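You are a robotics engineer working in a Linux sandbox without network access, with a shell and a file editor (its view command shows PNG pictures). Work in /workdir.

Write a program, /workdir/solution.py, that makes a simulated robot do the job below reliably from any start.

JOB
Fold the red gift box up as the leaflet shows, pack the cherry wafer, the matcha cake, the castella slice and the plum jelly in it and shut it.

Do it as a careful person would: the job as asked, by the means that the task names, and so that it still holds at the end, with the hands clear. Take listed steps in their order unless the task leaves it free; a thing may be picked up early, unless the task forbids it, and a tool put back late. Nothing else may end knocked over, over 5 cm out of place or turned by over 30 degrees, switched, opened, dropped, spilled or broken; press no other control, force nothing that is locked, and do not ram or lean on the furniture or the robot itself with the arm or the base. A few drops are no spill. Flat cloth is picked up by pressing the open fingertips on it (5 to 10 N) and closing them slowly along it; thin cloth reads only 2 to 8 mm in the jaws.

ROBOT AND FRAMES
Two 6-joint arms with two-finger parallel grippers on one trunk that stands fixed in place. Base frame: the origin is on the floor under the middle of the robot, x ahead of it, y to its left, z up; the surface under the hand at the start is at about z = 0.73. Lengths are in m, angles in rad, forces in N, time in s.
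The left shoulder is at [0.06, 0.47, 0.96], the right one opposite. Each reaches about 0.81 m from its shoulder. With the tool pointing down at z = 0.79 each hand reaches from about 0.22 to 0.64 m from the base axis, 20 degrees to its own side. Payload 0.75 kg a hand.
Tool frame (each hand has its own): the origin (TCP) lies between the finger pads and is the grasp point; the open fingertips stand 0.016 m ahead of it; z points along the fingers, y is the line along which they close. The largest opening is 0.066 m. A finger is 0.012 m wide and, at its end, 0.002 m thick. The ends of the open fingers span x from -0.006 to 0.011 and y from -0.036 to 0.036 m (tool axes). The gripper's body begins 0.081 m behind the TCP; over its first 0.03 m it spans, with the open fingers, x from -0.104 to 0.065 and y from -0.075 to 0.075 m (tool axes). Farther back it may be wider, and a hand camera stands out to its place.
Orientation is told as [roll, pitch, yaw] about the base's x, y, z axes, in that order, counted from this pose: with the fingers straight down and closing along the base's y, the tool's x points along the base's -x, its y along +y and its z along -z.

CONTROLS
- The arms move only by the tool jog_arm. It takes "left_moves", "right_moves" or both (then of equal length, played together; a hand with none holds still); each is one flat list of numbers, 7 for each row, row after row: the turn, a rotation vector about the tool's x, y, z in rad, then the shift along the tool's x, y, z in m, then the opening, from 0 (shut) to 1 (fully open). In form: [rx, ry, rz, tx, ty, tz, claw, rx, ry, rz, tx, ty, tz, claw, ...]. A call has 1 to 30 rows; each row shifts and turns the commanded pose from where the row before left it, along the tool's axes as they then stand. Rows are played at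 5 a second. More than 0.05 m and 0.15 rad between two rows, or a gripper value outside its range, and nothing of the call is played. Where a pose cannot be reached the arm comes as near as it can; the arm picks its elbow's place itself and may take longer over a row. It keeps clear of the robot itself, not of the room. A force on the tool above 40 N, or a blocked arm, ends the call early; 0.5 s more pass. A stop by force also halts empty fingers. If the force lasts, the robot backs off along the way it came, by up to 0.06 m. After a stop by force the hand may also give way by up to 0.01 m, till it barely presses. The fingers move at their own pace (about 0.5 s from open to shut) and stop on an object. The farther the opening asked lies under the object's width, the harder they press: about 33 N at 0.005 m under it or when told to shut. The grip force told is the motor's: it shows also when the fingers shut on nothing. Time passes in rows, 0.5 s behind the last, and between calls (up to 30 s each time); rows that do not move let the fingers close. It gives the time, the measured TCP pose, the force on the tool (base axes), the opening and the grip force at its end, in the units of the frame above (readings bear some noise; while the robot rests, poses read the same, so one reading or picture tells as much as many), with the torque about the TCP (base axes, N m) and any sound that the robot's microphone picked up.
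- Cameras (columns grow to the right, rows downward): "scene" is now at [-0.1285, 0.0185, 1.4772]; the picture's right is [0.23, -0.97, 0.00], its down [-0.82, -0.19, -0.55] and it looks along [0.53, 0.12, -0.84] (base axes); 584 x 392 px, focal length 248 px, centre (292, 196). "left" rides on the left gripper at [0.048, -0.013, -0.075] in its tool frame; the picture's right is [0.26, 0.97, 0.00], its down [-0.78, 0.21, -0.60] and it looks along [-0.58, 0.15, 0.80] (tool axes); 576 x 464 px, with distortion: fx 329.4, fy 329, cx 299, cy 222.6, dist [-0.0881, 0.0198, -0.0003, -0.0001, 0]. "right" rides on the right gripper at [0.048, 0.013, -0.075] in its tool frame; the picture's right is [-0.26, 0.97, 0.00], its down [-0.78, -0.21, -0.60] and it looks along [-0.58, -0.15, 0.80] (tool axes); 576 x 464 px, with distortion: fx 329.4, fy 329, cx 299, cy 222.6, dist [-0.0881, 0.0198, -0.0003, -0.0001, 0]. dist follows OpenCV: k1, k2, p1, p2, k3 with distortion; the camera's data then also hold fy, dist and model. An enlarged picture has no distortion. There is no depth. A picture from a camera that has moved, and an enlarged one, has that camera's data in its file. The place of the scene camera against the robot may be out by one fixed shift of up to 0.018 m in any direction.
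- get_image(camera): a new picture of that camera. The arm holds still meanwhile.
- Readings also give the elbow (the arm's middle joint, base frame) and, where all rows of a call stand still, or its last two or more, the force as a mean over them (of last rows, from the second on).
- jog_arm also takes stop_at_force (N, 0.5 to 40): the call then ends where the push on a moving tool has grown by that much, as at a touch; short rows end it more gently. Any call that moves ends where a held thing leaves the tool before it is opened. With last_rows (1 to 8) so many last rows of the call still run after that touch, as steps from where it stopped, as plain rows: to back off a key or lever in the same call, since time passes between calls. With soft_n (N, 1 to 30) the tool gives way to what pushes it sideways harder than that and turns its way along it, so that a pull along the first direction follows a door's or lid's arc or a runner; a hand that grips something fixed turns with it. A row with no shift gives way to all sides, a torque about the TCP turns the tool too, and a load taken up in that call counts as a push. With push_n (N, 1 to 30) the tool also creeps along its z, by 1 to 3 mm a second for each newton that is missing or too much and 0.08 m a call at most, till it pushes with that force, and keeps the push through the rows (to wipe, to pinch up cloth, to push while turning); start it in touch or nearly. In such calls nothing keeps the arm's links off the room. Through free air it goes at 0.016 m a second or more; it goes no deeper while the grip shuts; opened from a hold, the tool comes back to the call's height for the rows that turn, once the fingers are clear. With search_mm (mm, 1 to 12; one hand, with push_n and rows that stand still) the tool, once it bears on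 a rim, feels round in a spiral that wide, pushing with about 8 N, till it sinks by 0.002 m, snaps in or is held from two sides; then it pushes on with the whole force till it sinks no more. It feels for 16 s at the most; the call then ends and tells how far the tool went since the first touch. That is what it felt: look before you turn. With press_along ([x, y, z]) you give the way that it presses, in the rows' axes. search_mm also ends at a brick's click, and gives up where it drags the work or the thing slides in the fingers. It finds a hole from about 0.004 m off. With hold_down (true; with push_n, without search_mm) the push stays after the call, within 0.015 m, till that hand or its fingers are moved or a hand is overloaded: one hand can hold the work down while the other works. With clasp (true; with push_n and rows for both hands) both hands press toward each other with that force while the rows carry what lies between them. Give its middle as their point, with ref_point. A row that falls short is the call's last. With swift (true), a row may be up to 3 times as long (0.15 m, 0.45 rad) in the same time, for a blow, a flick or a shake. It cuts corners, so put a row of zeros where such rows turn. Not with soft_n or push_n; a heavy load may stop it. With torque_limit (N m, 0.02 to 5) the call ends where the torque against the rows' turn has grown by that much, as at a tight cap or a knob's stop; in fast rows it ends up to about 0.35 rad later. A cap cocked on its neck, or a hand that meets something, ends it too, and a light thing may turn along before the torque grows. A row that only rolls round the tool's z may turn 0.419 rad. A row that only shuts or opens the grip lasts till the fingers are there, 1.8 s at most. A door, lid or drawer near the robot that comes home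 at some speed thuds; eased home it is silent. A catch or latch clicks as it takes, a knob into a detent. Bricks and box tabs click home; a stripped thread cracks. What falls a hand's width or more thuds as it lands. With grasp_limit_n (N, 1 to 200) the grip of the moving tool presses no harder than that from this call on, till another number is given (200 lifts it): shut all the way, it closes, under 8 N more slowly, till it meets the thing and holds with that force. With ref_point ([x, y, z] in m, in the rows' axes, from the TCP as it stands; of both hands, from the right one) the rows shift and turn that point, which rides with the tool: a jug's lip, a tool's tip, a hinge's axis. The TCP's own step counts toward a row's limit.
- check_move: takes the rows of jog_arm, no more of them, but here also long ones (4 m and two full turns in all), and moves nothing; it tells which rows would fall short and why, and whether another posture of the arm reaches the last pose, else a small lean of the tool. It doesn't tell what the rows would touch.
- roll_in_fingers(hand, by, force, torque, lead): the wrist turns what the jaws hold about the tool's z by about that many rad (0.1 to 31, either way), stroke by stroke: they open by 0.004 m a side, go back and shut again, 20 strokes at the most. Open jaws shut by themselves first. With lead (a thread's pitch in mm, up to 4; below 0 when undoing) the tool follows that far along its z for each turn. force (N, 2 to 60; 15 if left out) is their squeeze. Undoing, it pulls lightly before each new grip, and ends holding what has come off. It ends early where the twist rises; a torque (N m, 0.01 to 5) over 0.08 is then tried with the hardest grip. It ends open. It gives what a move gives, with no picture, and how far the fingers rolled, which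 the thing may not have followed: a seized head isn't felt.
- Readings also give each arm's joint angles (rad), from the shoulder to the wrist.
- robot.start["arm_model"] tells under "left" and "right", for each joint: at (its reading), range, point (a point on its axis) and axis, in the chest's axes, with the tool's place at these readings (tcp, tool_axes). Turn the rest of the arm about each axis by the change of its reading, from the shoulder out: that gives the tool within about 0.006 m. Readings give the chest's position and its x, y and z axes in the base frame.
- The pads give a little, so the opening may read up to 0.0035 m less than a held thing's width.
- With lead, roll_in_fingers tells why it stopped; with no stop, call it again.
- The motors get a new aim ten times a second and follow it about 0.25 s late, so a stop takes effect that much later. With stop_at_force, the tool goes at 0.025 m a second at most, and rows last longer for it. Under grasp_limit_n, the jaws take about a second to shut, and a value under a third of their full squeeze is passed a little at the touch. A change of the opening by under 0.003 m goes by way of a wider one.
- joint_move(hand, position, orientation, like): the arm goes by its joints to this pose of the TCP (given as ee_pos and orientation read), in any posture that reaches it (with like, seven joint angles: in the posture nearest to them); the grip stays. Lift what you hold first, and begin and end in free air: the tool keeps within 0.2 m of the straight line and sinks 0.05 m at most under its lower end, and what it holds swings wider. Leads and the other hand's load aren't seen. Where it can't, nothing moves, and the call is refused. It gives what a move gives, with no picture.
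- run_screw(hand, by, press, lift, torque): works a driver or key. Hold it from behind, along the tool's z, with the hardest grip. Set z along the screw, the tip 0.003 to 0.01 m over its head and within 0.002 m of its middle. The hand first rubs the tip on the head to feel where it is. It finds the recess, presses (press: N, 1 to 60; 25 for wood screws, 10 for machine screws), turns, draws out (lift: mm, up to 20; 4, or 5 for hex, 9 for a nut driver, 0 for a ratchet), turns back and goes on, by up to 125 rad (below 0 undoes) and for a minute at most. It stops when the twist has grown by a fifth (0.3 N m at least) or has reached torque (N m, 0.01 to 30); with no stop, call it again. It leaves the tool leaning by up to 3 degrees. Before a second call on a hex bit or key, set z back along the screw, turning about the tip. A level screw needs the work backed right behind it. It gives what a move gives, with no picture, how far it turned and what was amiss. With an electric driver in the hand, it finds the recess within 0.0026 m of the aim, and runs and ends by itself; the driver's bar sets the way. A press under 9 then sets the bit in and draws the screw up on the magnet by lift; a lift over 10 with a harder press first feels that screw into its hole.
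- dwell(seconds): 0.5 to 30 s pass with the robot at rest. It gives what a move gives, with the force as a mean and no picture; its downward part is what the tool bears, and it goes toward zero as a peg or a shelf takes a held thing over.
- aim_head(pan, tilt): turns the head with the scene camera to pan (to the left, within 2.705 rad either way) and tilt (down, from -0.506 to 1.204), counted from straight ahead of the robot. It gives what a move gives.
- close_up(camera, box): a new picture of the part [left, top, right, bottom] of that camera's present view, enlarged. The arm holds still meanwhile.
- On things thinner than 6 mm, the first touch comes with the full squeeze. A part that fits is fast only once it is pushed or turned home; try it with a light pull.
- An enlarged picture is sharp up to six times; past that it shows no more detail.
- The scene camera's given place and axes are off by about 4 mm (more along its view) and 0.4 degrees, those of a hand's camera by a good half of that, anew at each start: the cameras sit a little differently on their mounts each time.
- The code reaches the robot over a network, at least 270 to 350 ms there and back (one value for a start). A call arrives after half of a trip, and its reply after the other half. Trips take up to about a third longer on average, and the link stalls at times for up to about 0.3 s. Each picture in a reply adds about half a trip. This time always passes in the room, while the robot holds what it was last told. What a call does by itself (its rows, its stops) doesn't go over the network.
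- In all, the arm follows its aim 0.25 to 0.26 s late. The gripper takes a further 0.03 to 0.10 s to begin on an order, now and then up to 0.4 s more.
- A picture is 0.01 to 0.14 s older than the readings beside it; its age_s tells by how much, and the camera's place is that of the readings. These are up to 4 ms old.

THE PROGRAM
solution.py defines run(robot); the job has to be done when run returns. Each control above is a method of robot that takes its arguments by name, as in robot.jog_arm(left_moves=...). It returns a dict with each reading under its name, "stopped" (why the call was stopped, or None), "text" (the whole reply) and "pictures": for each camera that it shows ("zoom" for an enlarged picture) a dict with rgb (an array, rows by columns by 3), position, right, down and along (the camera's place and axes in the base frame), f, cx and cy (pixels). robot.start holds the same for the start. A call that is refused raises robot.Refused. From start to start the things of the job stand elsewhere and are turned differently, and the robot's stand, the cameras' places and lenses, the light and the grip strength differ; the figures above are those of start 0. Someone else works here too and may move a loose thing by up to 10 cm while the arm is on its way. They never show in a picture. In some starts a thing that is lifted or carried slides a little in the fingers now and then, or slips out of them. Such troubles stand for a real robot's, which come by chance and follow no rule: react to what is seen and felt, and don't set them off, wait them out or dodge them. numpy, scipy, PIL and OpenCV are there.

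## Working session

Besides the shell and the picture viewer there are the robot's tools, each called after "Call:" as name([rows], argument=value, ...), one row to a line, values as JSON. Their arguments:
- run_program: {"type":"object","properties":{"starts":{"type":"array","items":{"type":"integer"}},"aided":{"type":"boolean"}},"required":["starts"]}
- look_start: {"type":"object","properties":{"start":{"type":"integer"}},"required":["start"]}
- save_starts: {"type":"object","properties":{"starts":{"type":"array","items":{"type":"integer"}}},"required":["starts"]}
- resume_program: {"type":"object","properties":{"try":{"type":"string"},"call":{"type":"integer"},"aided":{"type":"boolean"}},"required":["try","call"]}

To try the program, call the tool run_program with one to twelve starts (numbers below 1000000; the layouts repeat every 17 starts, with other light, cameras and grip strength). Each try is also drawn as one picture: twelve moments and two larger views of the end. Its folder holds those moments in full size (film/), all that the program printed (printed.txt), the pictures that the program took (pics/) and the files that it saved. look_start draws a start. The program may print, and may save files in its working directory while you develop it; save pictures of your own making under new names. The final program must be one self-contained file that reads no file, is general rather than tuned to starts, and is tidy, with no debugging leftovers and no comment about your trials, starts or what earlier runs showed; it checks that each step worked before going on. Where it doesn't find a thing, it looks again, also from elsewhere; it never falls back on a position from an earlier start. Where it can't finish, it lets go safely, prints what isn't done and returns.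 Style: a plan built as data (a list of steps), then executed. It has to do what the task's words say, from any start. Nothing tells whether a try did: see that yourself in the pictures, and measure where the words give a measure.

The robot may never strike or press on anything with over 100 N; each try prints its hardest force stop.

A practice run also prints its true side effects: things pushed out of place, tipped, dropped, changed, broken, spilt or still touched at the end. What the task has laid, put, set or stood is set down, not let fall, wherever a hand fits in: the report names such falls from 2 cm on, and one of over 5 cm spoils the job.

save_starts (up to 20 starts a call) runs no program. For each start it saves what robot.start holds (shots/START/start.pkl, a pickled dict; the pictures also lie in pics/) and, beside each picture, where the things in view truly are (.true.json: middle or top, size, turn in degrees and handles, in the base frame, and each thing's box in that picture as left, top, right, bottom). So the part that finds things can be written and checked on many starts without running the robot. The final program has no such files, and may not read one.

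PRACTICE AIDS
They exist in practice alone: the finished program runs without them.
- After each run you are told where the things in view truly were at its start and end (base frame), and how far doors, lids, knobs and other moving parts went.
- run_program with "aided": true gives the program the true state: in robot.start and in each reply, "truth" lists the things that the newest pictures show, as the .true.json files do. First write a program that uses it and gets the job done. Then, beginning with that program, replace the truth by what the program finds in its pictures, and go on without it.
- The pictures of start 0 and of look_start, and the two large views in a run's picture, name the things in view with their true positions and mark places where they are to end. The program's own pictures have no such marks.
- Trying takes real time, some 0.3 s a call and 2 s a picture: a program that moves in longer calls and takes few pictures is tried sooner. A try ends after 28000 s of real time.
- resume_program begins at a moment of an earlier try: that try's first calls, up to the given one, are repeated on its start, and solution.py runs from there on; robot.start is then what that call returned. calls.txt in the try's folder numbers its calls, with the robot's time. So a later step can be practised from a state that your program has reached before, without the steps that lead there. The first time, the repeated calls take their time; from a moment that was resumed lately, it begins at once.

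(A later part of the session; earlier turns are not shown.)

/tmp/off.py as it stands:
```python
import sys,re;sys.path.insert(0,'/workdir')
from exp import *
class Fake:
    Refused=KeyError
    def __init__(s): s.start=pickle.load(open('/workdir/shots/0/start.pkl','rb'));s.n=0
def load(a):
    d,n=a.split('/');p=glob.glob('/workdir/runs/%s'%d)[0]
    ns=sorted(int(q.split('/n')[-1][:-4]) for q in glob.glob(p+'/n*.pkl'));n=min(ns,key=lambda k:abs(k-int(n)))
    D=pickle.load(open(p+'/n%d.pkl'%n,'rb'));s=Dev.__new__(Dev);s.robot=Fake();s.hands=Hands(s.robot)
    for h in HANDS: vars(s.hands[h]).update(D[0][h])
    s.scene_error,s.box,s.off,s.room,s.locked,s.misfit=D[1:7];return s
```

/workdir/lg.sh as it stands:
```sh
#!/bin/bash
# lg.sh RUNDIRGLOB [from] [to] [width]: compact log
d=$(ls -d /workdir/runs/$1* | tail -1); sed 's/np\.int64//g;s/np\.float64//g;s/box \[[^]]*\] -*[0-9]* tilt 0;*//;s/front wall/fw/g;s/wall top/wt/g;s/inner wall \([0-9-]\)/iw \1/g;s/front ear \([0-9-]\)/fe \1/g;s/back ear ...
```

```bash
cd /workdir; cat exp.py; cat /tmp/pic.py; cat solution.py
```

```text
import sys,pickle,glob;sys.path.insert(0,'/workdir/src')
from e_robot import *
np.set_printoptions(linewidth=200,suppress=True,precision=4)
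SW={}
def truth(T):
    if not T: return ''
    o=[]
    for t in T:
        n=t['name']
        if n=='red gift box': o.insert(0,'box %s %g tilt %g'%(t['centre'],t['yaw'],t['tilt']))
        elif n in SW and SW[n]: o.append('%s %s %g tilt %g'%(n[:6],t['centre'],t['yaw'],t['tilt']))
        elif 'now' in t and abs(t['now'])>1.5: o.append('%s %g'%(n[13:].replace('left ','L').replace('right ','R'),t['now']))
    return '; '.join(o)
def save(b,extra,name='state'):
    pickle.dump(({h:vars(b.hands[h]) for h in HANDS},b.scene_error,extra),open(name+'.pkl','wb'))
def restore(robot,path):
    b=Bench.__new__(Bench);b.robot=robot;b.hands=Hands(robot);b.scene=None
    A,b.scene_error,extra=pickle.load(open(path,'rb'))
    for h in HANDS:
        vars(b.hands[h]).update(A[h]);w=b.hands[h].way
        if not hasattr(w,'at'): w.at=TIP
    return b,extra
class Frame:
    def __init__(s,place): s.o=vec(place[0],place[1],TABLE);s.R=turn(UP*place[2])
    def p(s,*a): return s.o+s.R@vec(*a)*MM
    def d(s,*a): return s.R@vec(*a)
    def inv(s,p): return s.R.T@(p-s.o)/MM
def rep(b,F,tag,pic=True,hands=HANDS):
    s=''
    for h in hands:
        a=b.hands[h];s+=' %s %s err %s f %s w %.1f|'%(h[0],np.round(F.inv(a.tip(a.way.at)[0]),1),np.round(F.inv(a.tip(a.way.at)[0])-F.inv(a.way.p),1),np.round(F.R.T@a.felt),a.width*1e3)
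    T=b.hands.reply.get('truth')
    if pic:
        if b.scene is None: b.picture('scene')
        pix=b.scene.project(F.p(0,0,30) if pic in (True,1) else F.p(*pic));w=b.scene.size/4.5
        T=b.robot.close_up(camera='scene',box=[int(a) for a in(*(pix-w/2),*(pix+w/2))]).get('truth')
    print(tag,b.hands.reply['t'],s,truth(T),b.hands.heard);b.hands.heard=''
def ang(b,name):
    for t in b.hands.reply.get('truth') or []:
        if t['name']=='red gift box '+name: return t.get('now')
def boxpos(b):
    for t in b.hands.reply.get('truth') or []:
        if t['name']=='red gift box': return t['centre'],t['yaw']
def retruth(b,F,off):
    """frame from truth; off = calibrated minus true"""
    for t in b.hands.reply.get('truth') or []:
        if t['name']=='red gift box':
            G=Frame(vec(t['centre'][0],t['centre'][1],np.radians(t['yaw']))+off);F.o,F.R=G.o,G.R

from l_run import *
PIV={'left side':(-91.6,0),'right side':(91.6,0),'front wall':(0,-81.7),'back wall':(0,81.6),'lid':(0,129.4),'lid flap':(0,282.6)}
def myname(n,side):
    n=n[13:].replace('lid wing','wing').replace('lid flap','flap')
    a,b=('near','far')[::side]
    return n.replace('left',a).replace('right',b)
def truebox(T,old,off=None):
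    """Box from truth; off=(shift xy, dyaw, about xy)"""
    t=[t for t in T if t['name']=='red gift box']
    if not t: return None
    t=t[0];yaw=np.radians(t['yaw']);side=1 if np.cos(yaw)>0 else -1
    ang=dict(old.angles) if old else dict.fromkeys(PANELS,0.0)
    for k in T:
        if 'now' in k and k['name'].startswith('red gift box'): ang[myname(k['name'],side)]=k['now']
    x0=vec(t['centre'][0],side*t['centre'][1],side*wrap(yaw,np.pi))
    def res(x):
        B=Box(side,x,ang);r=[(x[:2]-x0[:2])*1e3,[np.degrees(x[2]-x0[2])]]
        for k in T:
            if k['name'][13:] in PIV and 'pivot' in k:
                n=myname(k['name'],side);rot,sh=B.frame(n)
                r.append((rot@vec(*PANELS[n][1],0)*MM+sh-k['pivot'])[:2]*1e3)
        return np.concatenate(r)
    x=solve(res,x0,1e-5,2)[0]
    if off is not None:
        p=vec(x[0],side*x[1],0);c=vec(*off[3:5],0);p=turn(UP*off[2])@(p-c)+c+vec(*off[:2],0)
        x=vec(p[0],side*p[1],x[2]+side*off[2])
    return Box(side,x,ang)
class Count:
    def __init__(s,r,n=0): s.r=r;s.n=n;s.seen={};s.start=r.start;s.Refused=getattr(r,'Refused',Exception)
    def __getattr__(s,k):
        f=getattr(s.r,k)
        def g(**a):
            s.n+=1;r=f(**a);s.last=r
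            for t in r.get('truth') or []:
                if 'now' in t and t['name'].startswith('red gift box'): s.seen[t['name']]=t['now']
            return r
        return g
def short(n): return ''.join(w[0] for w in n.split()) if ' ' in n else n
class Dev(Job):
    off=None;nh=0
    def saw(s,sight,box,loose,scanned):
        T=s.robot.last.get('truth');mis=sight.misfit(box);true=None
        o='LOC %s mis %.3f'%(np.round(box.place*(1e3,1e3,57.3)),mis)
        if T:
            if s.off is None:
                t=truebox(T,box);P=lambda b:vec(b.place[0],b.side*b.place[1],b.side*b.place[2]);s.off=np.r_[P(box)-P(t),P(t)[:2]]
            true=truebox(T,box.bent({myname(k,box.side):a for k,a in s.robot.seen.items()}),s.off)
        if true:
            o+=' err %s '%np.round((box.place-true.place)*(1e3,1e3,57.3),1)
            o+=' '.join('%s%s %.0f%+.0f'%('*'*(n in scanned),short(n),true.angles[n],box.angles[n]-true.angles[n]) for n in PANELS if n in scanned or abs(box.angles[n]-true.angles[n])>5 or abs(s.box.angles[n]-true.angles[n])>5)
        else: o+=' '+' '.join('%s %.0f'%(short(n),box.angles[n]) for n in PANELS if n in scanned or abs(box.angles[n]-s.box.angles[n])>5)
        print(o)
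        pickle.dump((s.robot.last['pictures']['zoom'],s.scene_error,s.box,true or box,scanned,loose),open('v%d.pkl'%s.robot.n,'wb'))
    drops=None
    def find_sweet(s,name):
        SW.clear();SW[name]=True;return super().find_sweet(name)
    def carry(s,hand,name,find,rot):
        if s.drops and s.failures==0 and name in s.drops:
            arm=s.hands[hand];*over,place=s.carriage(name,find,Way(*arm.tip()),rot)
            s.hands.move({hand:over},carrying=True)
            p=s.box.point(*s.drops[name]);w=arm.way.but(p=vec(*p[:2],arm.way.p[2]))
            s.hands.move({hand:[w,w]},carrying=True);s.hands.move({hand:[w.but(gap=JAW)]*4});s.wait(1.0)
            raise Trouble('DROPPED on purpose')
        return super().carry(hand,name,find,rot)
    def tr(s):
        T=s.hands.reply.get('truth') or []
        return truth([t for t in T if abs(t.get('now',99)-(s.box.angles[myname(t['name'],s.box.side)] if 'now' in t else 0))>1.2])
    def st(s,tag,*hands):
        if s.box is None: return
        o=''
        for h in hands:
            a=s.hands[h];o+=' %s lag %s w%.1f'%(h[0],np.round(s.box.basis.T@(a.tip(a.way.at)[0]-a.way.p)*1e3,1),a.width*1e3)
        r=s.hands.reply
        print(tag,round(r['t']),'#%d'%s.robot.n,o,s.tr(),s.hands.heard[s.nh:] if len(s.hands.heard)>=s.nh else s.hands.heard,r['stopped'] or '',[k for k in r if 'reach' in k] or '');s.nh=len(s.hands.heard)
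        s.mark('n%d'%s.robot.n)
    def mark(s,name):
        pickle.dump(({h:vars(s.hands[h]) for h in HANDS},s.scene_error,s.box,s.off,s.room,s.locked,s.misfit),open(name+'.pkl','wb'))
def resume(robot,path,n=0):
    robot=Count(robot,n);s=Dev.__new__(Dev);s.robot=robot;s.hands=Hands(robot);s.scene=None
    if not path.endswith('.pkl'): path=glob.glob('/workdir/runs/%s*'%path)[0][14:]+'/n%d.pkl'%n
    d=pickle.load(open('/workdir/runs/'+path,'rb'));s.scene_error=d[1]
    for h in HANDS:
        vars(s.hands[h]).update(d[0][h]);s.hands[h].doubtful=d[0][h].get('doubtful',False);w=s.hands[h].way
        if not hasattr(w,'at'): w.at=TIP
    if len(d)>=4:
        s.box,s.off=d[2:4]
        if len(d)>5: s.locked,s.misfit=d[5:7]
        if len(d)>4: s.room=d[4]
        else: s.room=pickle.load(open('/workdir/room6.pkl','rb'))
    else:
        s.box=Box(1,d[2]);s.off=np.r_[d[2]-vec(0.454,-0.016,np.radians(5.2)),0.454,-0.016]
    s.picture('scene');s.hands.reply=robot.start
    return s
    
def go(s,first=0,last=99):
    plan=[Step("find the box",Job.begin,(),(),None)]+PLAN
    if isinstance(first,str): first=[k for k,p in enumerate(plan) if first in p.words][0]
    if isinstance(last,str): last=[k for k,p in enumerate(plan) if last in p.words][0]
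    import time
    for step in plan[first:last+1]:
        try: s.perform(step)
        except (Trouble,s.robot.Refused) as e:
            print('GAVE UP',step.words,e);s.retreat();return
    s.st('END cpu %.0f'%time.process_time())
def quiet(): sys.stdout=open('log.txt','w',buffering=1)
def fresh(robot):
    quiet();return Dev(Count(robot))
import sys,re,json;sys.path.insert(0,'/workdir');sys.path.insert(0,'/tmp')
from exp import *
from PIL import Image
from off import load
def pic(f):
    d=json.load(open(f[:-4]+'.json'));d['rgb']=np.array(Image.open(f).convert('RGB'));return d
def scene(s,f):
    v=View(pic(f));v.place,v.rot=nudged(v.told,s.scene_error);return v
import sys,os;sys.path.insert(0,'/workdir')
from exp import *
DROPS={54:{'castella slice':(82,20,0),'plum jelly':(30,-95,0)},
       62:{'matcha cake':(-100,10,0),'castella slice':(36,-70,0)}}
def run(robot):
    s=fresh(robot);s.drops=DROPS.get(int(os.getcwd().split('start')[-1]))
    go(s)
```

```bash
cd /workdir; for d in runs/07[89]* runs/080* runs/081*; do n=$(basename $d); l=$(grep -n '^held' $d/log.txt | head -1 | cut -d: -f1); [ -n "$l" ] && { echo "--- $n"; ./lg.sh $n $((l-1)) $((l+1)) 260 | sed 's/plum j \[[^]]*\] -*[0-9]* tilt [0-9]*;//;s/wt [0-9.]*;//;s/iw [0-9.]*;//;s/lid flap [0-9.]*;//'; }; done
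```

```text
--- 078_start0
 staged 0.4 [('far side', -30, -1, -15), (-30, 1, 0)]
held 1636 #640 r lag [ 4.1 -5.8 -0.3] w1.7 l lag [ 1.3 2.4 -0.1] w64.7 lid 18; Lwing 96.9;   Rbe 89.4; back wall 87.4 
LOC [388. -82. 5.] mis 0.003 err [0.5 1.4 0.1] wt 92-6 iw 87+7 *bw 38+1 *lid 7-0
--- 079_start18
 staged 0.0 [('far side', -30, -1, -30), (30, 1, 0)]
held 1409 #512 r lag [ 1.4 -5.5 -4.1] w1.8 l lag [ 5.6 5.2 -0.4] w65.1   Rbe 127.9; lid 86.7; Rwing 100.5; Lwing 100.9; back wall 30.4 
LOC [354. -38. 5.] mis 0.006 err [-0.5 0.5 0.2] wt 94-8 iw 86+8 *bw 11+3 *lid 43-2 flap 52-5 nw 98-8 fbe 86+1 fw 95+7
--- 079_start19
 staged 0.0 [('far side', -30, -1, -30), (0, 1, 0)]
held 1483 #542 r lag [ 2.3 -8.4 -1.4] w1.9 l lag [3. 0.3 0.3] w66.2 lid 14.3;   Lwing 96.4; Rbe 89.9; back wall 90.4 
LOC [385. -41. 8.] mis 0.002 err [-0.6 0.1 0. ] wt 80+6 iw 99-5 *bw 40-1 *lid 4+3
--- 079_start20
 staged 0.1 [('far side', -30, -1, -30), (-30, 1, 0)]
held 1474 #543 r lag [ 2. -5.8 -2.9] w2.0 l lag [ 1.2 0.4 -0.1] w64.9 lid 13.8;   Rbe 89.6; back wall 89.9 
LOC [385. -63. 8.] mis 0.001 err [0.4 0.3 0.1] wt 94-8 iw 86+8 *bw 39+1 *lid 5-1
--- 079_start21
 staged 0.0 [('near side', -30, -1, -30), (-30, 1, -20)]
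held 1601 #572 r lag [ 1.6 -2.2 -0.6] w1.9 l lag [ 3.8 2.5 -2.3] w65.0 lid 16.2;   Lbe 90.1; back wall 90.5 
LOC [387. -15. 12.] mis 0.002 err [-1.2 0.8 -0.1] *bw 38-2 *lid 3+3
--- 079_start22
 staged 0.0 [('far side', -30, -1, -15), (-30, 1, -20)]
held 1590 #586 r lag [ 0.6 -5.7 1.8] w1.7 l lag [2. 3.7 1.1] w64.2 lid 12.7;  Rbe 90.1; back wall 90.5 
LOC [342. -40. 5.] mis 0.002 err [0.7 0.4 0.1] *bw 39-3 *lid 0+4 nbe 86-17
--- 079_start25
 staged 0.0 [('far side', -30, -1, 0), (-30, 1, 20)]
held 1481 #565 l lag [ 1.9 -3.9 -1.9] w1.8 r lag [ 2.3 3.2 -0.2] w64.8 lid 15.2;   Lwing 95.3; Lbe 90; back wall 90.5 
LOC [ 365. -126. -23.] mis 0.004 err [ 1.4 -9.5 0.1] wt 79+7 iw 100-6 *bw 55-24 *lid 3+10 ns 89-6 fs 89+6
--- 079_start26
 staged 0.0 [('far side', -30, -1, -30), (-30, 1, -20)]
held 1515 #562 l lag [ 2.1 -6.5 -1. ] w1.5 r lag [2.5 2.5 0.8] w65.2   lid 80.4;  Lbe 120; Lwing 97.2; Rbe 119.1 
LOC [345. -23. 6.] mis 0.003 err [-0. 0.6 -0.1] wt 80+6 *bw 14-2 *lid 40+2 nbe 86-7
--- 079_start30
 staged 0.1 [('far side', -30, -1, -30), (-30, 1, 0)]
held 1542 #572 l lag [ 0.2 -6.2 -0.4] w1.9 r lag [ 2.5 -0.7 1.7] w64.9 lid 16.9;   Lbe 89.5; back wall 89 
LOC [360. -66. 5.] mis 0.002 err [ 0.9 -8.5 -0.6] wt 92-6 iw 87+7 *bw 52-15 *lid 6+2
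--- 079_start31
 staged 0.0 [('far side', -30, -1, -15), (30, 1, 0)]
held 1529 #546 r lag [ 5.8 -9.2 -0.4] w2.0 l lag [ 0.5 2. -1.5] w65.0  lid 14.4;   Rbe 90; Lwing 98.7; back wall 90.5 
LOC [354. -45. 7.] mis 0.001 err [-0. 0.7 0. ] wt 92-6 iw 88+6 *bw 40-0 *lid 4+0
--- 080_start23
 staged 0.0 [('r', 'far side', -30, -1, -30), ('l', 30, 1, 0)]
held 1480 #542 r lag [ 0.3 -3.7 0.1] w2.0 l lag [-0. 1.7 -1.8] w64.8   lid 14.5;   Rbe 90; back wall 90.5 
LOC [340. -45. 5.] mis 0.003 err [-1.2 -0.2 0.1] wt 93-7 iw 86+8 *bw 40+2 *lid 4-2
--- 080_start27
 staged 0.0 [('r', 'far side', -30, -1, -30), ('l', 0, 1, 0)]
held 1606 #578 r lag [ 2.5 -6.1 -1.6] w1.8 l lag [2.4 2.2 0.7] w66.1  lid 13.2;   Lwing 97.5; back wall 90.5 
LOC [384. -40. 8.] mis 0.003 err [ 0.1 0.8 -0.3] iw 88+6 *bw 40-1 *lid 4+2
--- 080_start32
 staged 0.3 [('r', 'near side', -30, 1, 30), ('l', 30, 1, 0)]
held 1691 #600 r lag [-1.6 -5. -2.4] w1.8 l lag [2.1 1.7 0.3] w65.2  lid 15.4;   back wall 90.5 
LOC [399. -44. 20.] mis 0.003 err [ 0.6 0.5 -0.1] iw 89+5 *bw 40-7 *lid 4+8
--- 080_start35
 staged 0.0 [('r', 'far side', -30, -1, -15), ('l', 0, 1, 0)]
held 1625 #591 r lag [ 1.6 -5.7 0.2] w1.6 l lag [ 1.8 1.5 -0.1] w63.8  lid 52.5;   Rbe 87.4; back wall 62.3 
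LOC [345. -63. 5.] mis 0.005 err [-1. 0.1 -0.3] *bw 27-3 *lid 25+3 flap 52+12 fbe 87-6
--- 080_start39
 staged 0.0 [('r', 'far side', -30, -1, -15), ('l', -30, 1, -20)]
held 1782 #694 r lag [ 3.7 -5.2 -1.1] w1.9 l lag [ 2.8 3.2 -1.7] w66.0  lid 13.4;   back wall 90.6 
LOC [342. -41. 5.] mis 0.002 err [-1.5 0.6 -0.1] wt 93-7 iw 86+8 *bw 39-1 *lid 0+2
--- 080_start41
 staged 0.6 [('l', 'far side', -30, -1, -15), ('r', 0, 1, 0)]
held 1702 #621 l lag [-1.4 -8.8 -4.9] w1.9 r lag [2.1 1. 1.7] w65.5  lid 12.5; Lwing 96.1;   back wall 90.5 
LOC [361. -90. 15.] mis 0.004 err [ 1.2 -9. -0.6] wt 92-6 iw 87+7 *bw 54-20 *lid 1+6 fw 96-6
--- 080_start43
 staged 0.0 [('l', 'far side', -30, -1, -30), ('r', -30, 1, 0)]
held 1517 #538 l lag [ 4.2 -6.9 -2.3] w2.0 r lag [3.3 1.1 0.5] w64.9  lid 13.1;   Lwing 97.1; Lbe 89.8; back wall 90.4 
LOC [391. -59. 8.] mis 0.003 err [ 1.8 -7.7 -0.9] iw 89+5 *bw 53-15 *lid 4+1 nbe 90-2 fbe 90-5
--- 080_start46
 staged 0.1 [('r', 'far side', -30, -1, -30), ('l', -30, 1, 0)]
held 1447 #535 r lag [ 3.5 -0.2 3.5] w2.0 l lag [3.4 0.5 0.7] w64.0   lid 16.6;   Rbe 90.1; back wall 90.5 
LOC [389. -51. 7.] mis 0.002 err [-0.7 0.3 -0. ] wt 94-8 iw 85+9 *bw 40-1 *lid 5+1 fbe 90-6
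--- 081_start47
 staged 0.1 [('l', 'far side', -30, -1, -30), ('r', -30, 1, 0)]
held 1709 #636 l lag [ 0.9 -6.7 -0.5] w1.8 r lag [ 4.3 0.5 -2. ] w64.9  lid 15.2; Rwing 95.2;   Lbe 89.6; back wall 89.7 
LOC [362. -66. 6.] mis 0.002 err [ 0.6 -7.6 -0.3] *bw 51-12 *lid 6+0
--- 081_start48
 staged 0.1 [('r', 'far side', -30, -1, -30), ('l', -30, 1, 0)]
held 1454 #557 r lag [ 3.1 -9.3 1.2] w1.9 l lag [2.2 1.8 0.1] w63.9   lid 12.1;   back wall 90.6 
LOC [375. -63. 8.] mis 0.002 err [-0.4 1.2 -0.1] iw 85+6 *bw 39-1 *lid 3+2 nbe 92-15 fbe 91-9
--- 081_start50
 staged 0.0 [('r', 'far side', -30, -1, -15), ('l', -30, 1, -20)]
held 1520 #580 r lag [ 2.5 -5.7 -0.2] w1.8 l lag [ 1.2 -0.6 -1. ] w64.3  lid 14.7; Lwing 97.6;   back wall 90.6 
LOC [343. -50. 12.] mis 0.003 err [-1.2 1.3 0.2] iw 86+5 *bw 39-0 *lid 0+1
--- 081_start51
 staged 0.1 [('r', 'near side', -30, -1, 0), ('l', 30, 1, 0)]
held 1477 #567 r lag [ 2.5 -5.2 -2.6] w1.7 l lag [6.4 4.7 1.9] w66.2    Lbe 123.6;  lid 84.4; Lwing 97.1; Rbe 121.1 
LOC [384. -44. 8.] mis 0.001 err [-0.6 0.1 -0.2] wt 94-5 iw 85+6 *bw 11+0 *lid 42-0 nbe 93-10 fbe 92-6
--- 081_start52
 staged 0.1 [('r', 'far side', -30, -1, -30), ('l', -30, 1, 0)]
held 1519 #580 r lag [ 0.5 -4.8 -0.1] w2.1 l lag [ 1.6 1.5 -0.2] w66.1   lid 14; Lwing 95.4;   Rwing 93.7; back wall 90.6 
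LOC [378. -63. 9.] mis 0.004 err [ 1.4 -0. 0.3] *bw 40-2 *lid 2+4 nbe 92-15 fbe 91-9
--- 081_start53
 staged 0.0 [('r', 'far side', -30, -1, -30), ('l', -30, 1, 0)]
held 1616 #596 r lag [-0.4 -6.3 -3.2] w2.1 l lag [ 2.3 0.6 -0.2] w64.0   lid 53.3;   Rbe 87.8; back wall 61.8 
LOC [387. -59. 7.] mis 0.005 err [-0.2 0. -0.1] *bw 27+1 *lid 26-1 flap 52+14
--- 081_start56
 staged 0.0 [('r', 'far side', -30, -1, -30), ('l', 30, 1, 0)]
held 1401 #535 r lag [ 1.6 -4.9 -1. ] w1.7 l lag [ 2. 1.1 -1.9] w64.0  lid 15.4;   back wall 90.6 
LOC [344. -46. 6.] mis 0.002 err [ 0.5 -0.4 -0.1] iw 85+6 *bw 40-4 *lid 4+6 fbe 92-8
--- 081_start58
 staged 0.5 [('l', 'far side', -30, -1, -15), ('r', 0, 1, 0)]
held 1534 #585 l lag [ 0.2 -6.8 1.2] w2.3 r lag [2.7 0.1 1.4] w65.8  Lside 89.6;   Lbe 131.2; lid 86.7; Lwing 99.6; Rwing 100.3; back wall 30.9 
LOC [362. -84. 15.] mis 0.002 err [ 1.2 -1.5 -0.3] *bw 15-8 *lid 43+4 nw 97+1 fbe 91-1 fw 96-6
--- 081_start59
 staged 0.0 [('l', 'far side', -30, -1, 0), ('r', -30, 1, 20)]
held 1660 #627 l lag [ 0.4 -6.7 -1.7] w2.0 r lag [2.4 4.6 2.5] w65.2  lid 13.1; Rwing 97.3; Lbe 90.1; back wall 90.6 
LOC [ 356. -125. -24.] mis 0.002 err [-3.1 -8.6 0. ] *bw 56-19 *lid 2+2 fbe 90-2
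```

View /workdir/runs/081_start51/film.png

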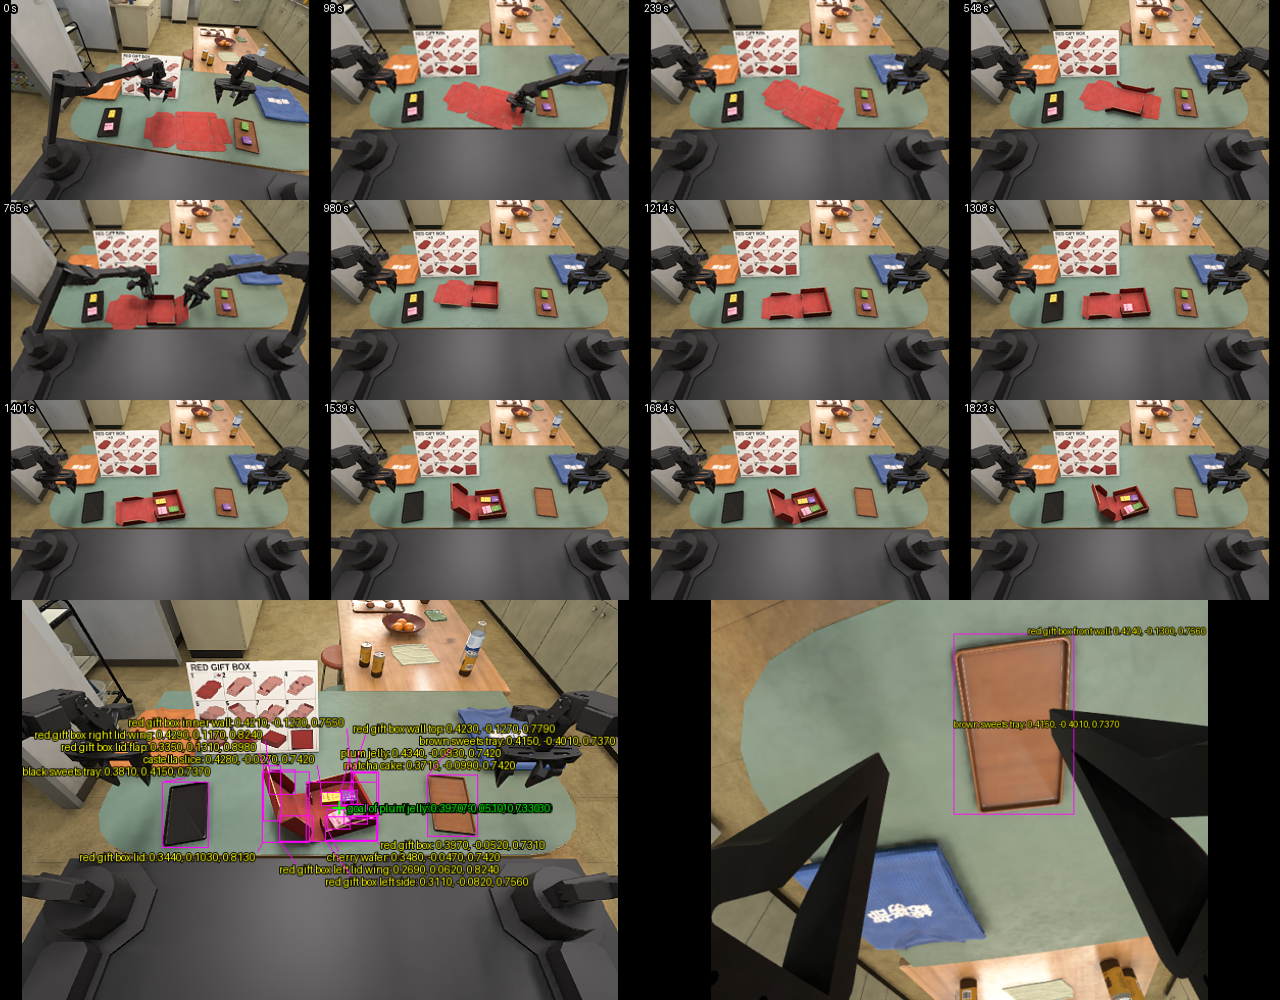

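```bash
cd /workdir; ./lg.sh 081_start55 108 205 230
```

```text
 place 24.0 -> 0.2 [0.38 0.08 0. ]
 slide ('near side', 40, -1, -30, 'left') 0.0
LOC [378. 80. -0.] mis 0.002 err [-1.5 -0.8 0.1] 
 staged 0.0 [('l', 1), ('r', 0, -160, 8, 0)]
fold 1010 #346 l lag [ 0.5 3.7 -0.7] w2.0 Rbe 156.4; Rside 84.4; Lfe 85.9; Lbe 92.6 
free 1017 #349 l lag [0.1 0.6 1.8] w35.0 Lfe 85.9; Lbe 92.5 
LOC [378. 80. -0.] mis 0.002 err [-1.2 -0.5 0.2] *fbe 92-1
== stand the fw up 1026 #354 Lbe 92.5 
 staged 0.3 [('l', 'far side', 50, -1, 15), ('r', -40, 1, 0)]
tipped 1043 #359 l lag [0.4 1. 1.9] w2.2 box [0.379, 0.078, 0.739] 0 tilt 4; Lfe 85.9; Lbe 92.5 
scoop 1051 #362 r lag [1.6 0.8 0.2] w2.1 iw 14.2; wt 14.4; fw 17.5; Lfe 85.8; Lbe 92.3 
front 1060 #364 r lag [ 2.7 -2.8 0. ] w2.2 iw 5.2; wt 6.1; fw 80.9; Rfe 88.2 
LOC [378. 81. -1.] mis 0.001 err [-1.6 -0.3 0. ] *fw 44+3
== roll the inner wall over 1077 #373 Lside 81 
 place 2.0 -> 0.3 [ 0.4 -0.02 5. ]
 slide ('near side', 40, -1, 0, 'left') 0.0
LOC [400. -21. 5.] mis 0.002 err [-1. -1. -0.2] wt 1-7
 staged 0.1 [('r', 25, 1, 0), ('l', -65, 40, 30, -1, -76)]
rolled 1125 #388 r lag [ 3.8 3.5 17.4] w27.0 iw 67.1; fw 90.8; Rfe 96.2; Lfe 94.3; Rside 85.8; Lside 84.7 
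squeezed 1132 #390 r lag [ 4.2 -0.5 3.2] w8.3 iw 119.3; fw 90.5; Rfe 90; wt 60.1; Lfe 90; Rside 87.9; Lside 88 
pressed 1150 #396 r lag [ 4.2 -0.2 3. ] w8.8 l lag [0.8 0.5 2.1] w0.1 iw 116.5; fw 90.4; Rfe 89.9; wt 63.1; Lfe 89.9; Lside 88.1; Rside 88.1 
pressed 1153 #398 r lag [4. 0.3 2.3] w9.0 l lag [0.7 1.9 0.2] w0.1 iw 100.1; fw 90.4; Rfe 89.9; wt 80.3; Lfe 89.9; Lside 88.9; Rside 88.9 heard: click, click 
opened 1157 #400 r lag [2.5 2.4 5.2] w16.0 l lag [0.6 1.9 0.2] w0.1 iw 98.3; fw 90.4; Rfe 89.9; wt 80.7; Lfe 89.9; Lside 88.9; Rside 88.9 
LOC [398. -21. 6.] mis 0.001 err [ 0. -0.4 0.1] *fw 90+0 wt 81-24 iw 98-20 ns 89-0 fs 89-0
== press the tabs home 1174 #408 wt 80.9; iw 98.2 
 staged 0.0 [('r', -50, 0, -15, 1, -76)]
tabs 1191 #413 r lag [-1.7 -2.3 -0.8] w0.1 box [0.398, -0.025, 0.734] 6 tilt 2; wt 80.9; iw 98.2 
tabs 1194 #415 r lag [-1.6 -3.2 -1.1] w0.1 box [0.398, -0.025, 0.735] 6 tilt 3; wt 81.4; iw 97.7 
tabs 1198 #417 r lag [-1.3 -0.6 -1.1] w0.1 wt 81.4; iw 97.7 
LOC [398. -22. 7.] mis 0.002 err [-0.3 -0.9 0.2] wt 81+8 iw 98-7
== stand the near wing up 1205 #421 wt 81.4; iw 97.7 
 place 13.0 -> 0.1 [ 0.46 -0.02 -5. ]
 slide ('near side', 40, -1, 15, 'left') 0.0
LOC [458. -21. -5.] mis 0.001 err [-0.3 -0.6 0.1] wt 81+8 iw 98-7
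 staged 0.0 [('r', 'near side', 0, -1, -15), ('l', 20, -1, -20)]
tipped 1248 #435 r lag [ 0.1 -0.2 -0.9] w1.8 box [0.457, -0.027, 0.74] -5 tilt 5; Lbe 92.2; iw 97.7; wt 81.3 
scoop 1255 #438 l lag [-3.5 0.9 -0.7] w6.0 Lwing 6.9; Lbe 92.2; iw 97.7; wt 81.3; lid 1.6 
LOC [460. -22. -6.] mis 0.001 err [-0.6 -0.7 0.1] wt 81+8 iw 98-7 *nw 0-1
Could not yet stand the near wing up: the left hand did not get under the near wing.
== stand the near wing up 1274 #447 wt 81.3; iw 97.7; Lbe 92.2 
 staged 0.2 [('r', 'near side', 0, 1, 15), ('l', -20, -1, 40)]
 crossing left [ 0.61 -0.31 2.52 -0.3 0.34 -0.15] [ 0.64 0.01 2.55 -0.53 -0.34 -0.44]
 crossed [ 0.63 0.01 2.55 -0.52 -0.32 -0.45]
tipped 1294 #454 r lag [-0.4 -0.3 -3.2] w2.1 box [0.459, -0.028, 0.742] -6 tilt 7; Lbe 92.2; iw 97.8; wt 81.3; back wall -1.6 
scoop 1302 #457 l lag [-3.8 2.8 -3.4] w8.4 Lwing 14.4; Lbe 92.2; iw 97.8; wt 81.3 
 crossing left [ 0.59 0.02 2.58 -0.53 -0.32 -0.44] [ 0.59 -0.34 2.55 -0.29 0.38 -0.13]
 crossed [ 0.59 -0.33 2.57 -0.3 0.37 -0.12]
LOC [462. -21. -6.] mis 0.001 err [-0.2 -0.6 0. ] wt 81+8 iw 98-7 *nw 8-3
Could not yet stand the near wing up: the left hand did not get under the near wing.
== stand the near wing up 1324 #469 Lwing 7.8; wt 81.3; iw 97.8 
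 staged 0.2 [('r', 'near side', 40, -1, -15), ('l', 0, -1, 40)]
 crossing left [ 0.58 -0.35 2.54 -0.37 0.36 -0.09] [ 0.56 -0. 2.58 -0.65 -0.38 -0.4 ]
 crossed [ 0.56 0. 2.58 -0.66 -0.38 -0.4 ]
tipped 1344 #476 r lag [ 0.5 -1. -2.2] w1.8 box [0.461, -0.028, 0.745] -6 tilt 8; Lwing 7.8; back wall -1.7; iw 97.8; wt 81.2 
scoop 1352 #479 l lag [-2.9 2.6 -3.4] w6.7 box [0.463, -0.032, 0.733] -9 tilt 1; Lwing 21; iw 97.8; wt 81.2 
 crossing left [ 0.51 0.02 2.6 -0.67 -0.37 -0.39] [ 0.57 -0.34 2.58 -0.36 0.32 -0.13]
 crossed [ 0.57 -0.33 2.6 -0.39 0.31 -0.11]
LOC [464. -22. -7.] mis 0.001 err [-0.3 -0.5 0. ] wt 81+8 iw 98-7 *nw 10-5
Could not yet stand the near wing up: the left hand did not get under the near wing.
== stand the near wing up 1375 #491 Lwing 10.5; wt 81.2; iw 97.8 
 staged 0.2 [('r', 'near side', 40, 1, 15), ('l', 20, -1, 40)]
 crossing left [ 0.56 -0.35 2.55 -0.42 0.34 -0.08] [ 0.5 -0.06 2.6 -0.73 -0.32 -0.33]
 crossed [ 0.51 -0.07 2.6 -0.73 -0.31 -0.33]
tipped 1396 #498 r lag [ 0.4 -0.3 -2.5] w2.1 box [0.463, -0.028, 0.745] -7 tilt 8; Lwing 10.5; back wall -1.7; iw 97.8; wt 81.2 
scoop 1403 #501 l lag [-2. 1.6 -1.9] w7.8 box [0.464, -0.031, 0.733] -9 tilt 1; Lwing 23.8; iw 97.9; wt 81.2 
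 crossing left [ 0.46 0.02 2.61 -0.7 -0.39 -0.42] [ 0.55 -0.35 2.59 -0.42 0.31 -0.11]
 crossed [ 0.55 -0.34 2.61 -0.42 0.31 -0.12]
LOC [465. -23. -7.] mis 0.002 err [-0.6 -0.3 -0.1] wt 81+8 iw 98-7 *nw 14-8
Could not yet stand the near wing up: the left hand did not get under the near wing.
== stand the near wing up 1426 #513 Lwing 14; wt 81.2; iw 97.9 
 staged 0.2 [('r', 'near side', 0, 1, 30), ('l', 0, -1, -20)]
tipped 1445 #518 r lag [ 0.4 1.4 -1.5] w2.4 box [0.465, -0.028, 0.743] -6 tilt 8; Lwing 14; iw 97.9; wt 81.1; back wall -1.8 
scoop 1452 #521 l lag [-1.9 2.5 -1.5] w4.9 Lwing 25.4; iw 97.9; wt 81.1 
LOC [468. -25. -8.] mis 0.001 err [-0.6 -1.2 0.1] wt 81+8 iw 98-7 *nw 14-8
Could not yet stand the near wing up: the left hand did not get under the near wing.
== stand the near wing up 1472 #531 Lwing 13.9; wt 81.1; iw 97.9 
 staged 0.3 [('r', 'near side', 0, -1, 0), ('l', 20, 1, -40)]
tipped 1493 #536 r lag [ 0.3 -0.1 -1.2] w2.0 box [0.467, -0.031, 0.747] -8 tilt 9; Lwing 13.9; iw 97.9; wt 81.1; back wall -1.7 
scoop 1500 #539 l lag [-2.4 1.6 -1.8] w7.4 box [0.466, -0.033, 0.733] -11 tilt 1; Lwing 25.5; iw 98; wt 81.1 
LOC [468. -25. -8.] mis 0.001 err [-0.2 -0.5 0.2] wt 81+8 iw 98-7 *nw 16-1
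Could not yet stand the near wing up: the left hand did not get under the near wing.
== stand the near wing up 1522 #549 wt 81.1; iw 98 
 staged 0.5 [('r', 'near side', 0, 1, 0), ('l', 0, 1, -40)]
tipped 1542 #554 r lag [ 1.3 -0.4 -0.7] w1.8 box [0.468, -0.031, 0.749] -9 tilt 9; iw 98; wt 81.1; back wall -1.7 
scoop 1549 #557 l lag [0.2 1.4 1.6] w4.6 box [0.469, -0.033, 0.733] -11 tilt 1; Lwing 34.2; iw 98; wt 81 
LOC [470. -25. -9.] mis 0.001 err [-1.1 -0.8 -0. ] wt 81+8 iw 98-7 *nw 17-0
Could not yet stand the near wing up: the left hand did not get under the near wing.
== stand the near wing up 1570 #567 wt 81; iw 98 
 staged 0.5 [('r', 'near side', 40, 1, 30), ('l', -20, 1, -40)]
tipped 1589 #572 r lag [ 0.6 0.9 -2. ] w2.1 box [0.469, -0.033, 0.744] -9 tilt 8; Lbe 92.1; back wall -1.9; iw 98; wt 81 
scoop 1596 #575 l lag [-1.4 1.4 0.4] w5.5 box [0.47, -0.036, 0.733] -12 tilt 1; Lwing 31.1; Lbe 92.1; iw 98; wt 81 
LOC [470. -28. -10.] mis 0.001 err [-1.6 -1. -0.1] wt 81+8 iw 98-7 *nw 17-1
Could not yet stand the near wing up: the left hand did not get under the near wing.
GAVE UP stand the near wing up the left hand did not get under the near wing
```

```bash
cd /workdir; ./lg.sh 081_start62 40 125 230
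```

```text
short 6.2 387 #147 r lag [-2.8 1.7 5.2] w41.5 Rbe -17.4; back wall 3.1; Rside 144.4; Lside 54.3; Rfe -17.1 
short 3.1 390 #149 r lag [-1.4 1.8 3.8] w41.7 Rbe -25.6; back wall 3.1; Rside 147.2; Lside 54.3; Rfe -25.3 
short 1.7 394 #151 r lag [-0.6 2. 3.2] w41.2 Rbe -29.6; back wall 3.1; Rside 148.7; Lside 54.3; Rfe -29.1 
over 398 #152 r lag [-0.2 2.2 2.8] w41.4 Rbe -33.2; back wall 3.1; Rside 149.4; Lside 54.3; Rfe -32.7 
free 401 #153 r lag [1.2 2.1 2.8] w40.4 Rbe -15.5; Rside 88.9; Lside 54.3; back wall 3.1; Rfe -15.1 
LOC [383. -1. -35.] mis 0.002 err [-1.4 -0.7 0.2] *ns 89+0 *nfe -15-2 *nbe -16+0
== crease the far side 414 #159 
 staged 0.0 [('l', 'left', -50, 1, 15), ('r', (-50.0), 70, 36, -60)]
short 14.3 436 #165 l lag [ 7.9 -1.3 6.4] w40.4 Rbe -13.6; back wall 3.2; Lside 139.9; Lfe -11.2; Rside 70.7; Lbe -11.1 
short 12.3 440 #167 l lag [ 6.8 -1.2 5.8] w40.3 Rbe -13.6; back wall 3.2; Lside 142; Lfe -16; Rside 70.7; Lbe -16 
short 9.1 443 #169 l lag [ 6. -1.3 4.1] w40.6 Rbe -13.6; back wall 3.2; Lside 144.8; Lfe -23.6; Rside 70.7; Lbe -23.5 
short 7.2 446 #171 l lag [ 5.9 -1.8 2.9] w40.9 Rbe -13.5; back wall 3.2; Lside 146.8; Lfe -27.9; Rside 70.7; Lbe -27.9 
short 6.8 450 #173 l lag [ 5.8 -1.9 2.7] w40.5 Rbe -13.5; back wall 3.2; Lfe -30.3; Lside 147.4; Rside 70.7; Lbe -30.3 
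short 0.4 453 #175 l lag [ 4. -2.1 -0.5] w40.5 Lfe -55.2; Rbe -13.6; back wall 3.2; Lside 154.1; Rside 70.7; Lbe -55.1 
over 457 #176 l lag [ 3. -2.6 -2.7] w40.5 Lfe -70; Rbe -13.7; back wall 3.2; Lside 158.2; Rside 70.7; Lbe -69.9 
free 461 #177 l lag [-0.1 2.4 1.1] w39.7 Rbe -13.6; back wall 3.2; Lside 93.7; Lfe -37.3; Rside 70.7; Lbe -37.3 
LOC [379. -1. -34.] mis 0.003 err [-2.7 0.1 -0.1] wt 0-6 ns 71+2 *fs 94-2 *ffe -37-3 *fbe -37+0
== fold the near front ear in 473 #183 Lfe -37.3; lid -1.9 
 place 8.2 -> 0.1 [ 0.44 -0.02 -30.002]
 slide ('far side', -40, 1, 15, 'left') 0.0
LOC [439. -18. -30.] mis 0.002 err [-1.2 -0.8 0.1] wt 0-5
 staged 0.0 [('l', 1), ('r', 0, 210, 22, -30)]
fold 527 #200 l lag [ 8.2 1. -1.4] w2.0 box [0.443, 0.021, 0.734] -151 tilt 1; lid 2.5; Rfe 144.8; Rside 70.6; back wall -2 
free 534 #203 l lag [-0.8 -0.5 1.5] w34.8 box [0.442, 0.02, 0.733] -151 tilt 1; Rside 71.7 
LOC [438. -22. -29.] mis 0.003 err [-2.2 -0.6 -0.1] wt 0-7 *nfe 85+2
== fold the far front ear in 546 #208 Lfe -37.1; Rfe 84.8 
 staged 0.5 [('l', -1), ('r', 0, 210, 22, -30)]
fold 581 #216 l lag [-3. -0.8 -3.4] w1.8 Lfe 145.2; lid 2; Lside 87.2; back wall -1.8 
free 587 #219 l lag [-0.9 -0.9 3.4] w35.0 box [0.441, 0.021, 0.732] -150 tilt 1; Lfe 84.7; Lside 88.1 
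LOC [436. -22. -30.] mis 0.003 err [-2.6 -0.3 0. ] fw 0+5 wt 0-7 *ffe 85+3
== fold the near back ear in 596 #224 Lfe 84.7; Rfe 84.7 
 staged 0.0 [('r', 1), ('l', 0, -160, 8, 0)]
fold 629 #232 r lag [1.3 2.9 1.2] w2.0 Rbe 158; Lfe 84.7; Rfe 84.7; Lside 88.1 
free 636 #235 r lag [ 0.4 -0.3 -1.3] w35.0 Lfe 84.7; Rfe 84.7 
LOC [437. -21. -30.] mis 0.002 err [-1.5 -0.5 0. ] fw -0+3 wt -0-6 *nbe 93-2
== fold the far back ear in 646 #240 Lfe 84.7; Rbe 92.9 
 place 43.0 -> 4.1 [ 0.34 -0.04 5. ]
 via 1.7 0.3 [ 0.4 -0.04 -20.001]
 slide ('near side', 0, 1, 15, 'left') 0.0
LOC [400. -43. -20.] mis 0.002 err [-1.4 -0.8 -0.1] wt -0-5
 place 32.7 -> 3.7 [ 0.34 -0.04 5. ]
 slide ('far side', -40, -1, -15, 'left') 0.0
LOC [338. -37. 5.] mis 0.002 err [-1.1 -0.5 -0. ] 
 place 2.6 -> 4.2 [ 0.34 -0.04 5. ]
 staged 2.6 [('r', 1), ('l', 0, -160, 8, 0)]
fold 728 #266 r lag [ 0.4 2.2 -3.5] w2.1 Lbe 155.5; Lside 83.3 
free 735 #269 r lag [ 2. -0.9 -1.3] w34.8 
LOC [337. -37. 5.] mis 0.001 err [-1.5 -0.3 -0. ] wt 0-4 *fbe 92-1
== stand the fw up 744 #274 lid -1.6 
 staged 0.0 [('r', 'far side', 50, 1, -30), ('l', -40, 1, -20)]
tipped 760 #279 r lag [ 0.9 -1.4 -1. ] w1.7 box [0.341, 0.035, 0.739] 175 tilt 5 
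scoop 767 #282 l lag [-3. -1.1 -1. ] w1.9 box [0.339, 0.042, 0.735] 175 tilt 2; iw 21.7; wt 10.5; fw 13.4; back wall 2.8 
front 776 #284 l lag [ 1.8 -5.4 -2.5] w1.8 box [0.344, 0.035, 0.734] 176 tilt 1; iw 7.4; Lside 84.4; Rfe 88; fw 84; back wall 2.9; Lfe 88.7 
LOC [338. -39. 5.] mis 0.001 err [-1.3 -1. 0. ] *fw 46+2 iw 8-3 fbe 85-0
== roll the inner wall over 793 #293 iw 8.5; fw 46.3 
 place 1.6 -> 0.2 [ 0.36 -0.08 -10.001]
 slide ('far side', -40, 1, 30, 'left') 0.0
LOC [360. -80. -10.] mis 0.001 err [-0.8 -0. 0.2] 
 staged 0.1 [('l', 25, 1, -30), ('r', -65, 10, 30, 1, -76)]
rolled 839 #308 l lag [ 3.6 5.9 26.9] w25.9 wt 42; iw 51.3; Lfe 114.9; fw 92.5; Rfe 111.2; Rside 83.1 
FAULT stopped in row 4 (left hand): the force on the tool passed its limit at 40 N (the readings are from after the stop); the commanded pose is now the measured one
LOC [360. -78. -10.] mis 0.002 err [-0.2 0.3 0.1] *fw 52+0 wt 21+68 iw 27+65 lid -0-5 ns 84+0
Could not yet roll the inner wall over: a move ended early (stopped in row 4 (left hand): the force on the tool passed its limit at 40 N (the readings are from after the stop); the commanded pose is now the measured one).
== roll the inner wall over 856 #319 iw 26.8; wt 21.2 
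 staged 0.5 [('l', 25, 1, -30), ('r', -65, 10, 30, -1, -76)]
rolled 880 #325 l lag [ 3.7 -5.2 0.2] w24.7 Lfe 88.3; fw 81.5; wt 15.3; iw 20; Rbe 92.5; Rfe 88.1; Rside 83.1 
squeezed 886 #327 l lag [ 9.3 -4.4 9.9] w7.3 Lfe 88.6; fw 83.5; wt 5; Rbe 92.5; iw 19.8; Rfe 88.5; Rside 83.1 
FAULT stopped in row 7 (right hand): the force on the tool passed its limit at 40 N (the readings are from after the stop); the commanded pose is now the measured one
LOC [359. -64. -4.] mis 0.011 err [-0.5 -0.4 -0.1] *fw 52-27 wt 9+36 iw 26+37
Could not yet roll the inner wall over: a move ended early (stopped in row 7 (right hand): the force on the tool passed its limit at 40 N (the readings are from after the stop); the commanded pose is now the measured one).
== roll the inner wall over 912 #339 iw 26.2; wt 9.3; fw 51.9 
 place 1.2 -> 0.2 [ 0.42 -0.06 -15.001]
 slide ('far side', -40, 1, 30, 'left') 0.0
LOC [417. -60. -14.] mis 0.007 err [-1.2 0.4 -0.2] fw 52-10 wt 9+33 iw 26+5
 staged 0.1 [('l', 25, 1, -15), ('r', -65, 40, 15, -1, -76)]
rolled 958 #354 l lag [ 4.2 -3. 1.9] w23.9 Lfe 88.9; wt 7; fw 85.5; iw 23.4; Rfe 88.5 
squeezed 964 #356 l lag [ 7.2 -0.3 12.7] w5.0 Lfe 89.5; fw 90; wt -10.4; iw 17.6; Rfe 89.6 
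 slid off [-18. 12. -35.]
pressed 984 #365 l lag [11.9 0.8 12.8] w6.3 r lag [-14.1 12.5 -30.8] w0.1 Rfe 89.1; Lfe 89.5; fw 89.3; wt -14.1; iw 16.6; Rside 52.7 
 slid off [-22. 16. -45.]
pressed 994 #371 l lag [12.9 0.3 12.5] w8.3 r lag [-13.5 10.5 -31.7] w0.1 Rfe 87; Lfe 88.9; fw 86; wt -11.4; iw 17; Rside 52.3 
 slid off [-22. 15. -47.]
pressed 1006 #377 l lag [12.7 0.6 12.4] w9.1 r lag [-16.3 13.3 -35.2] w0.1 Rfe 85.1; Lfe 88.5; fw 83.7; wt -8.1; iw 16.8; Rside 47.7 
 slid off [-22. 17. -48.]
pressed 1018 #383 l lag [13.5 1.7 12.2] w10.7 r lag [-14.6 10. -31.8] w0.1 Rfe 84.8; Lfe 88.2; fw 82.3; wt -5.9; iw 15.1; Rside 52.2 
opened 1022 #385 l lag [8.6 1.9 9.6] w16.3 r lag [-14.8 10.7 -33. ] w0.1 Rfe 80.3; Lfe 86.9; fw 75.5; iw 20.2; Rside 53.6; back wall 1.6 
```

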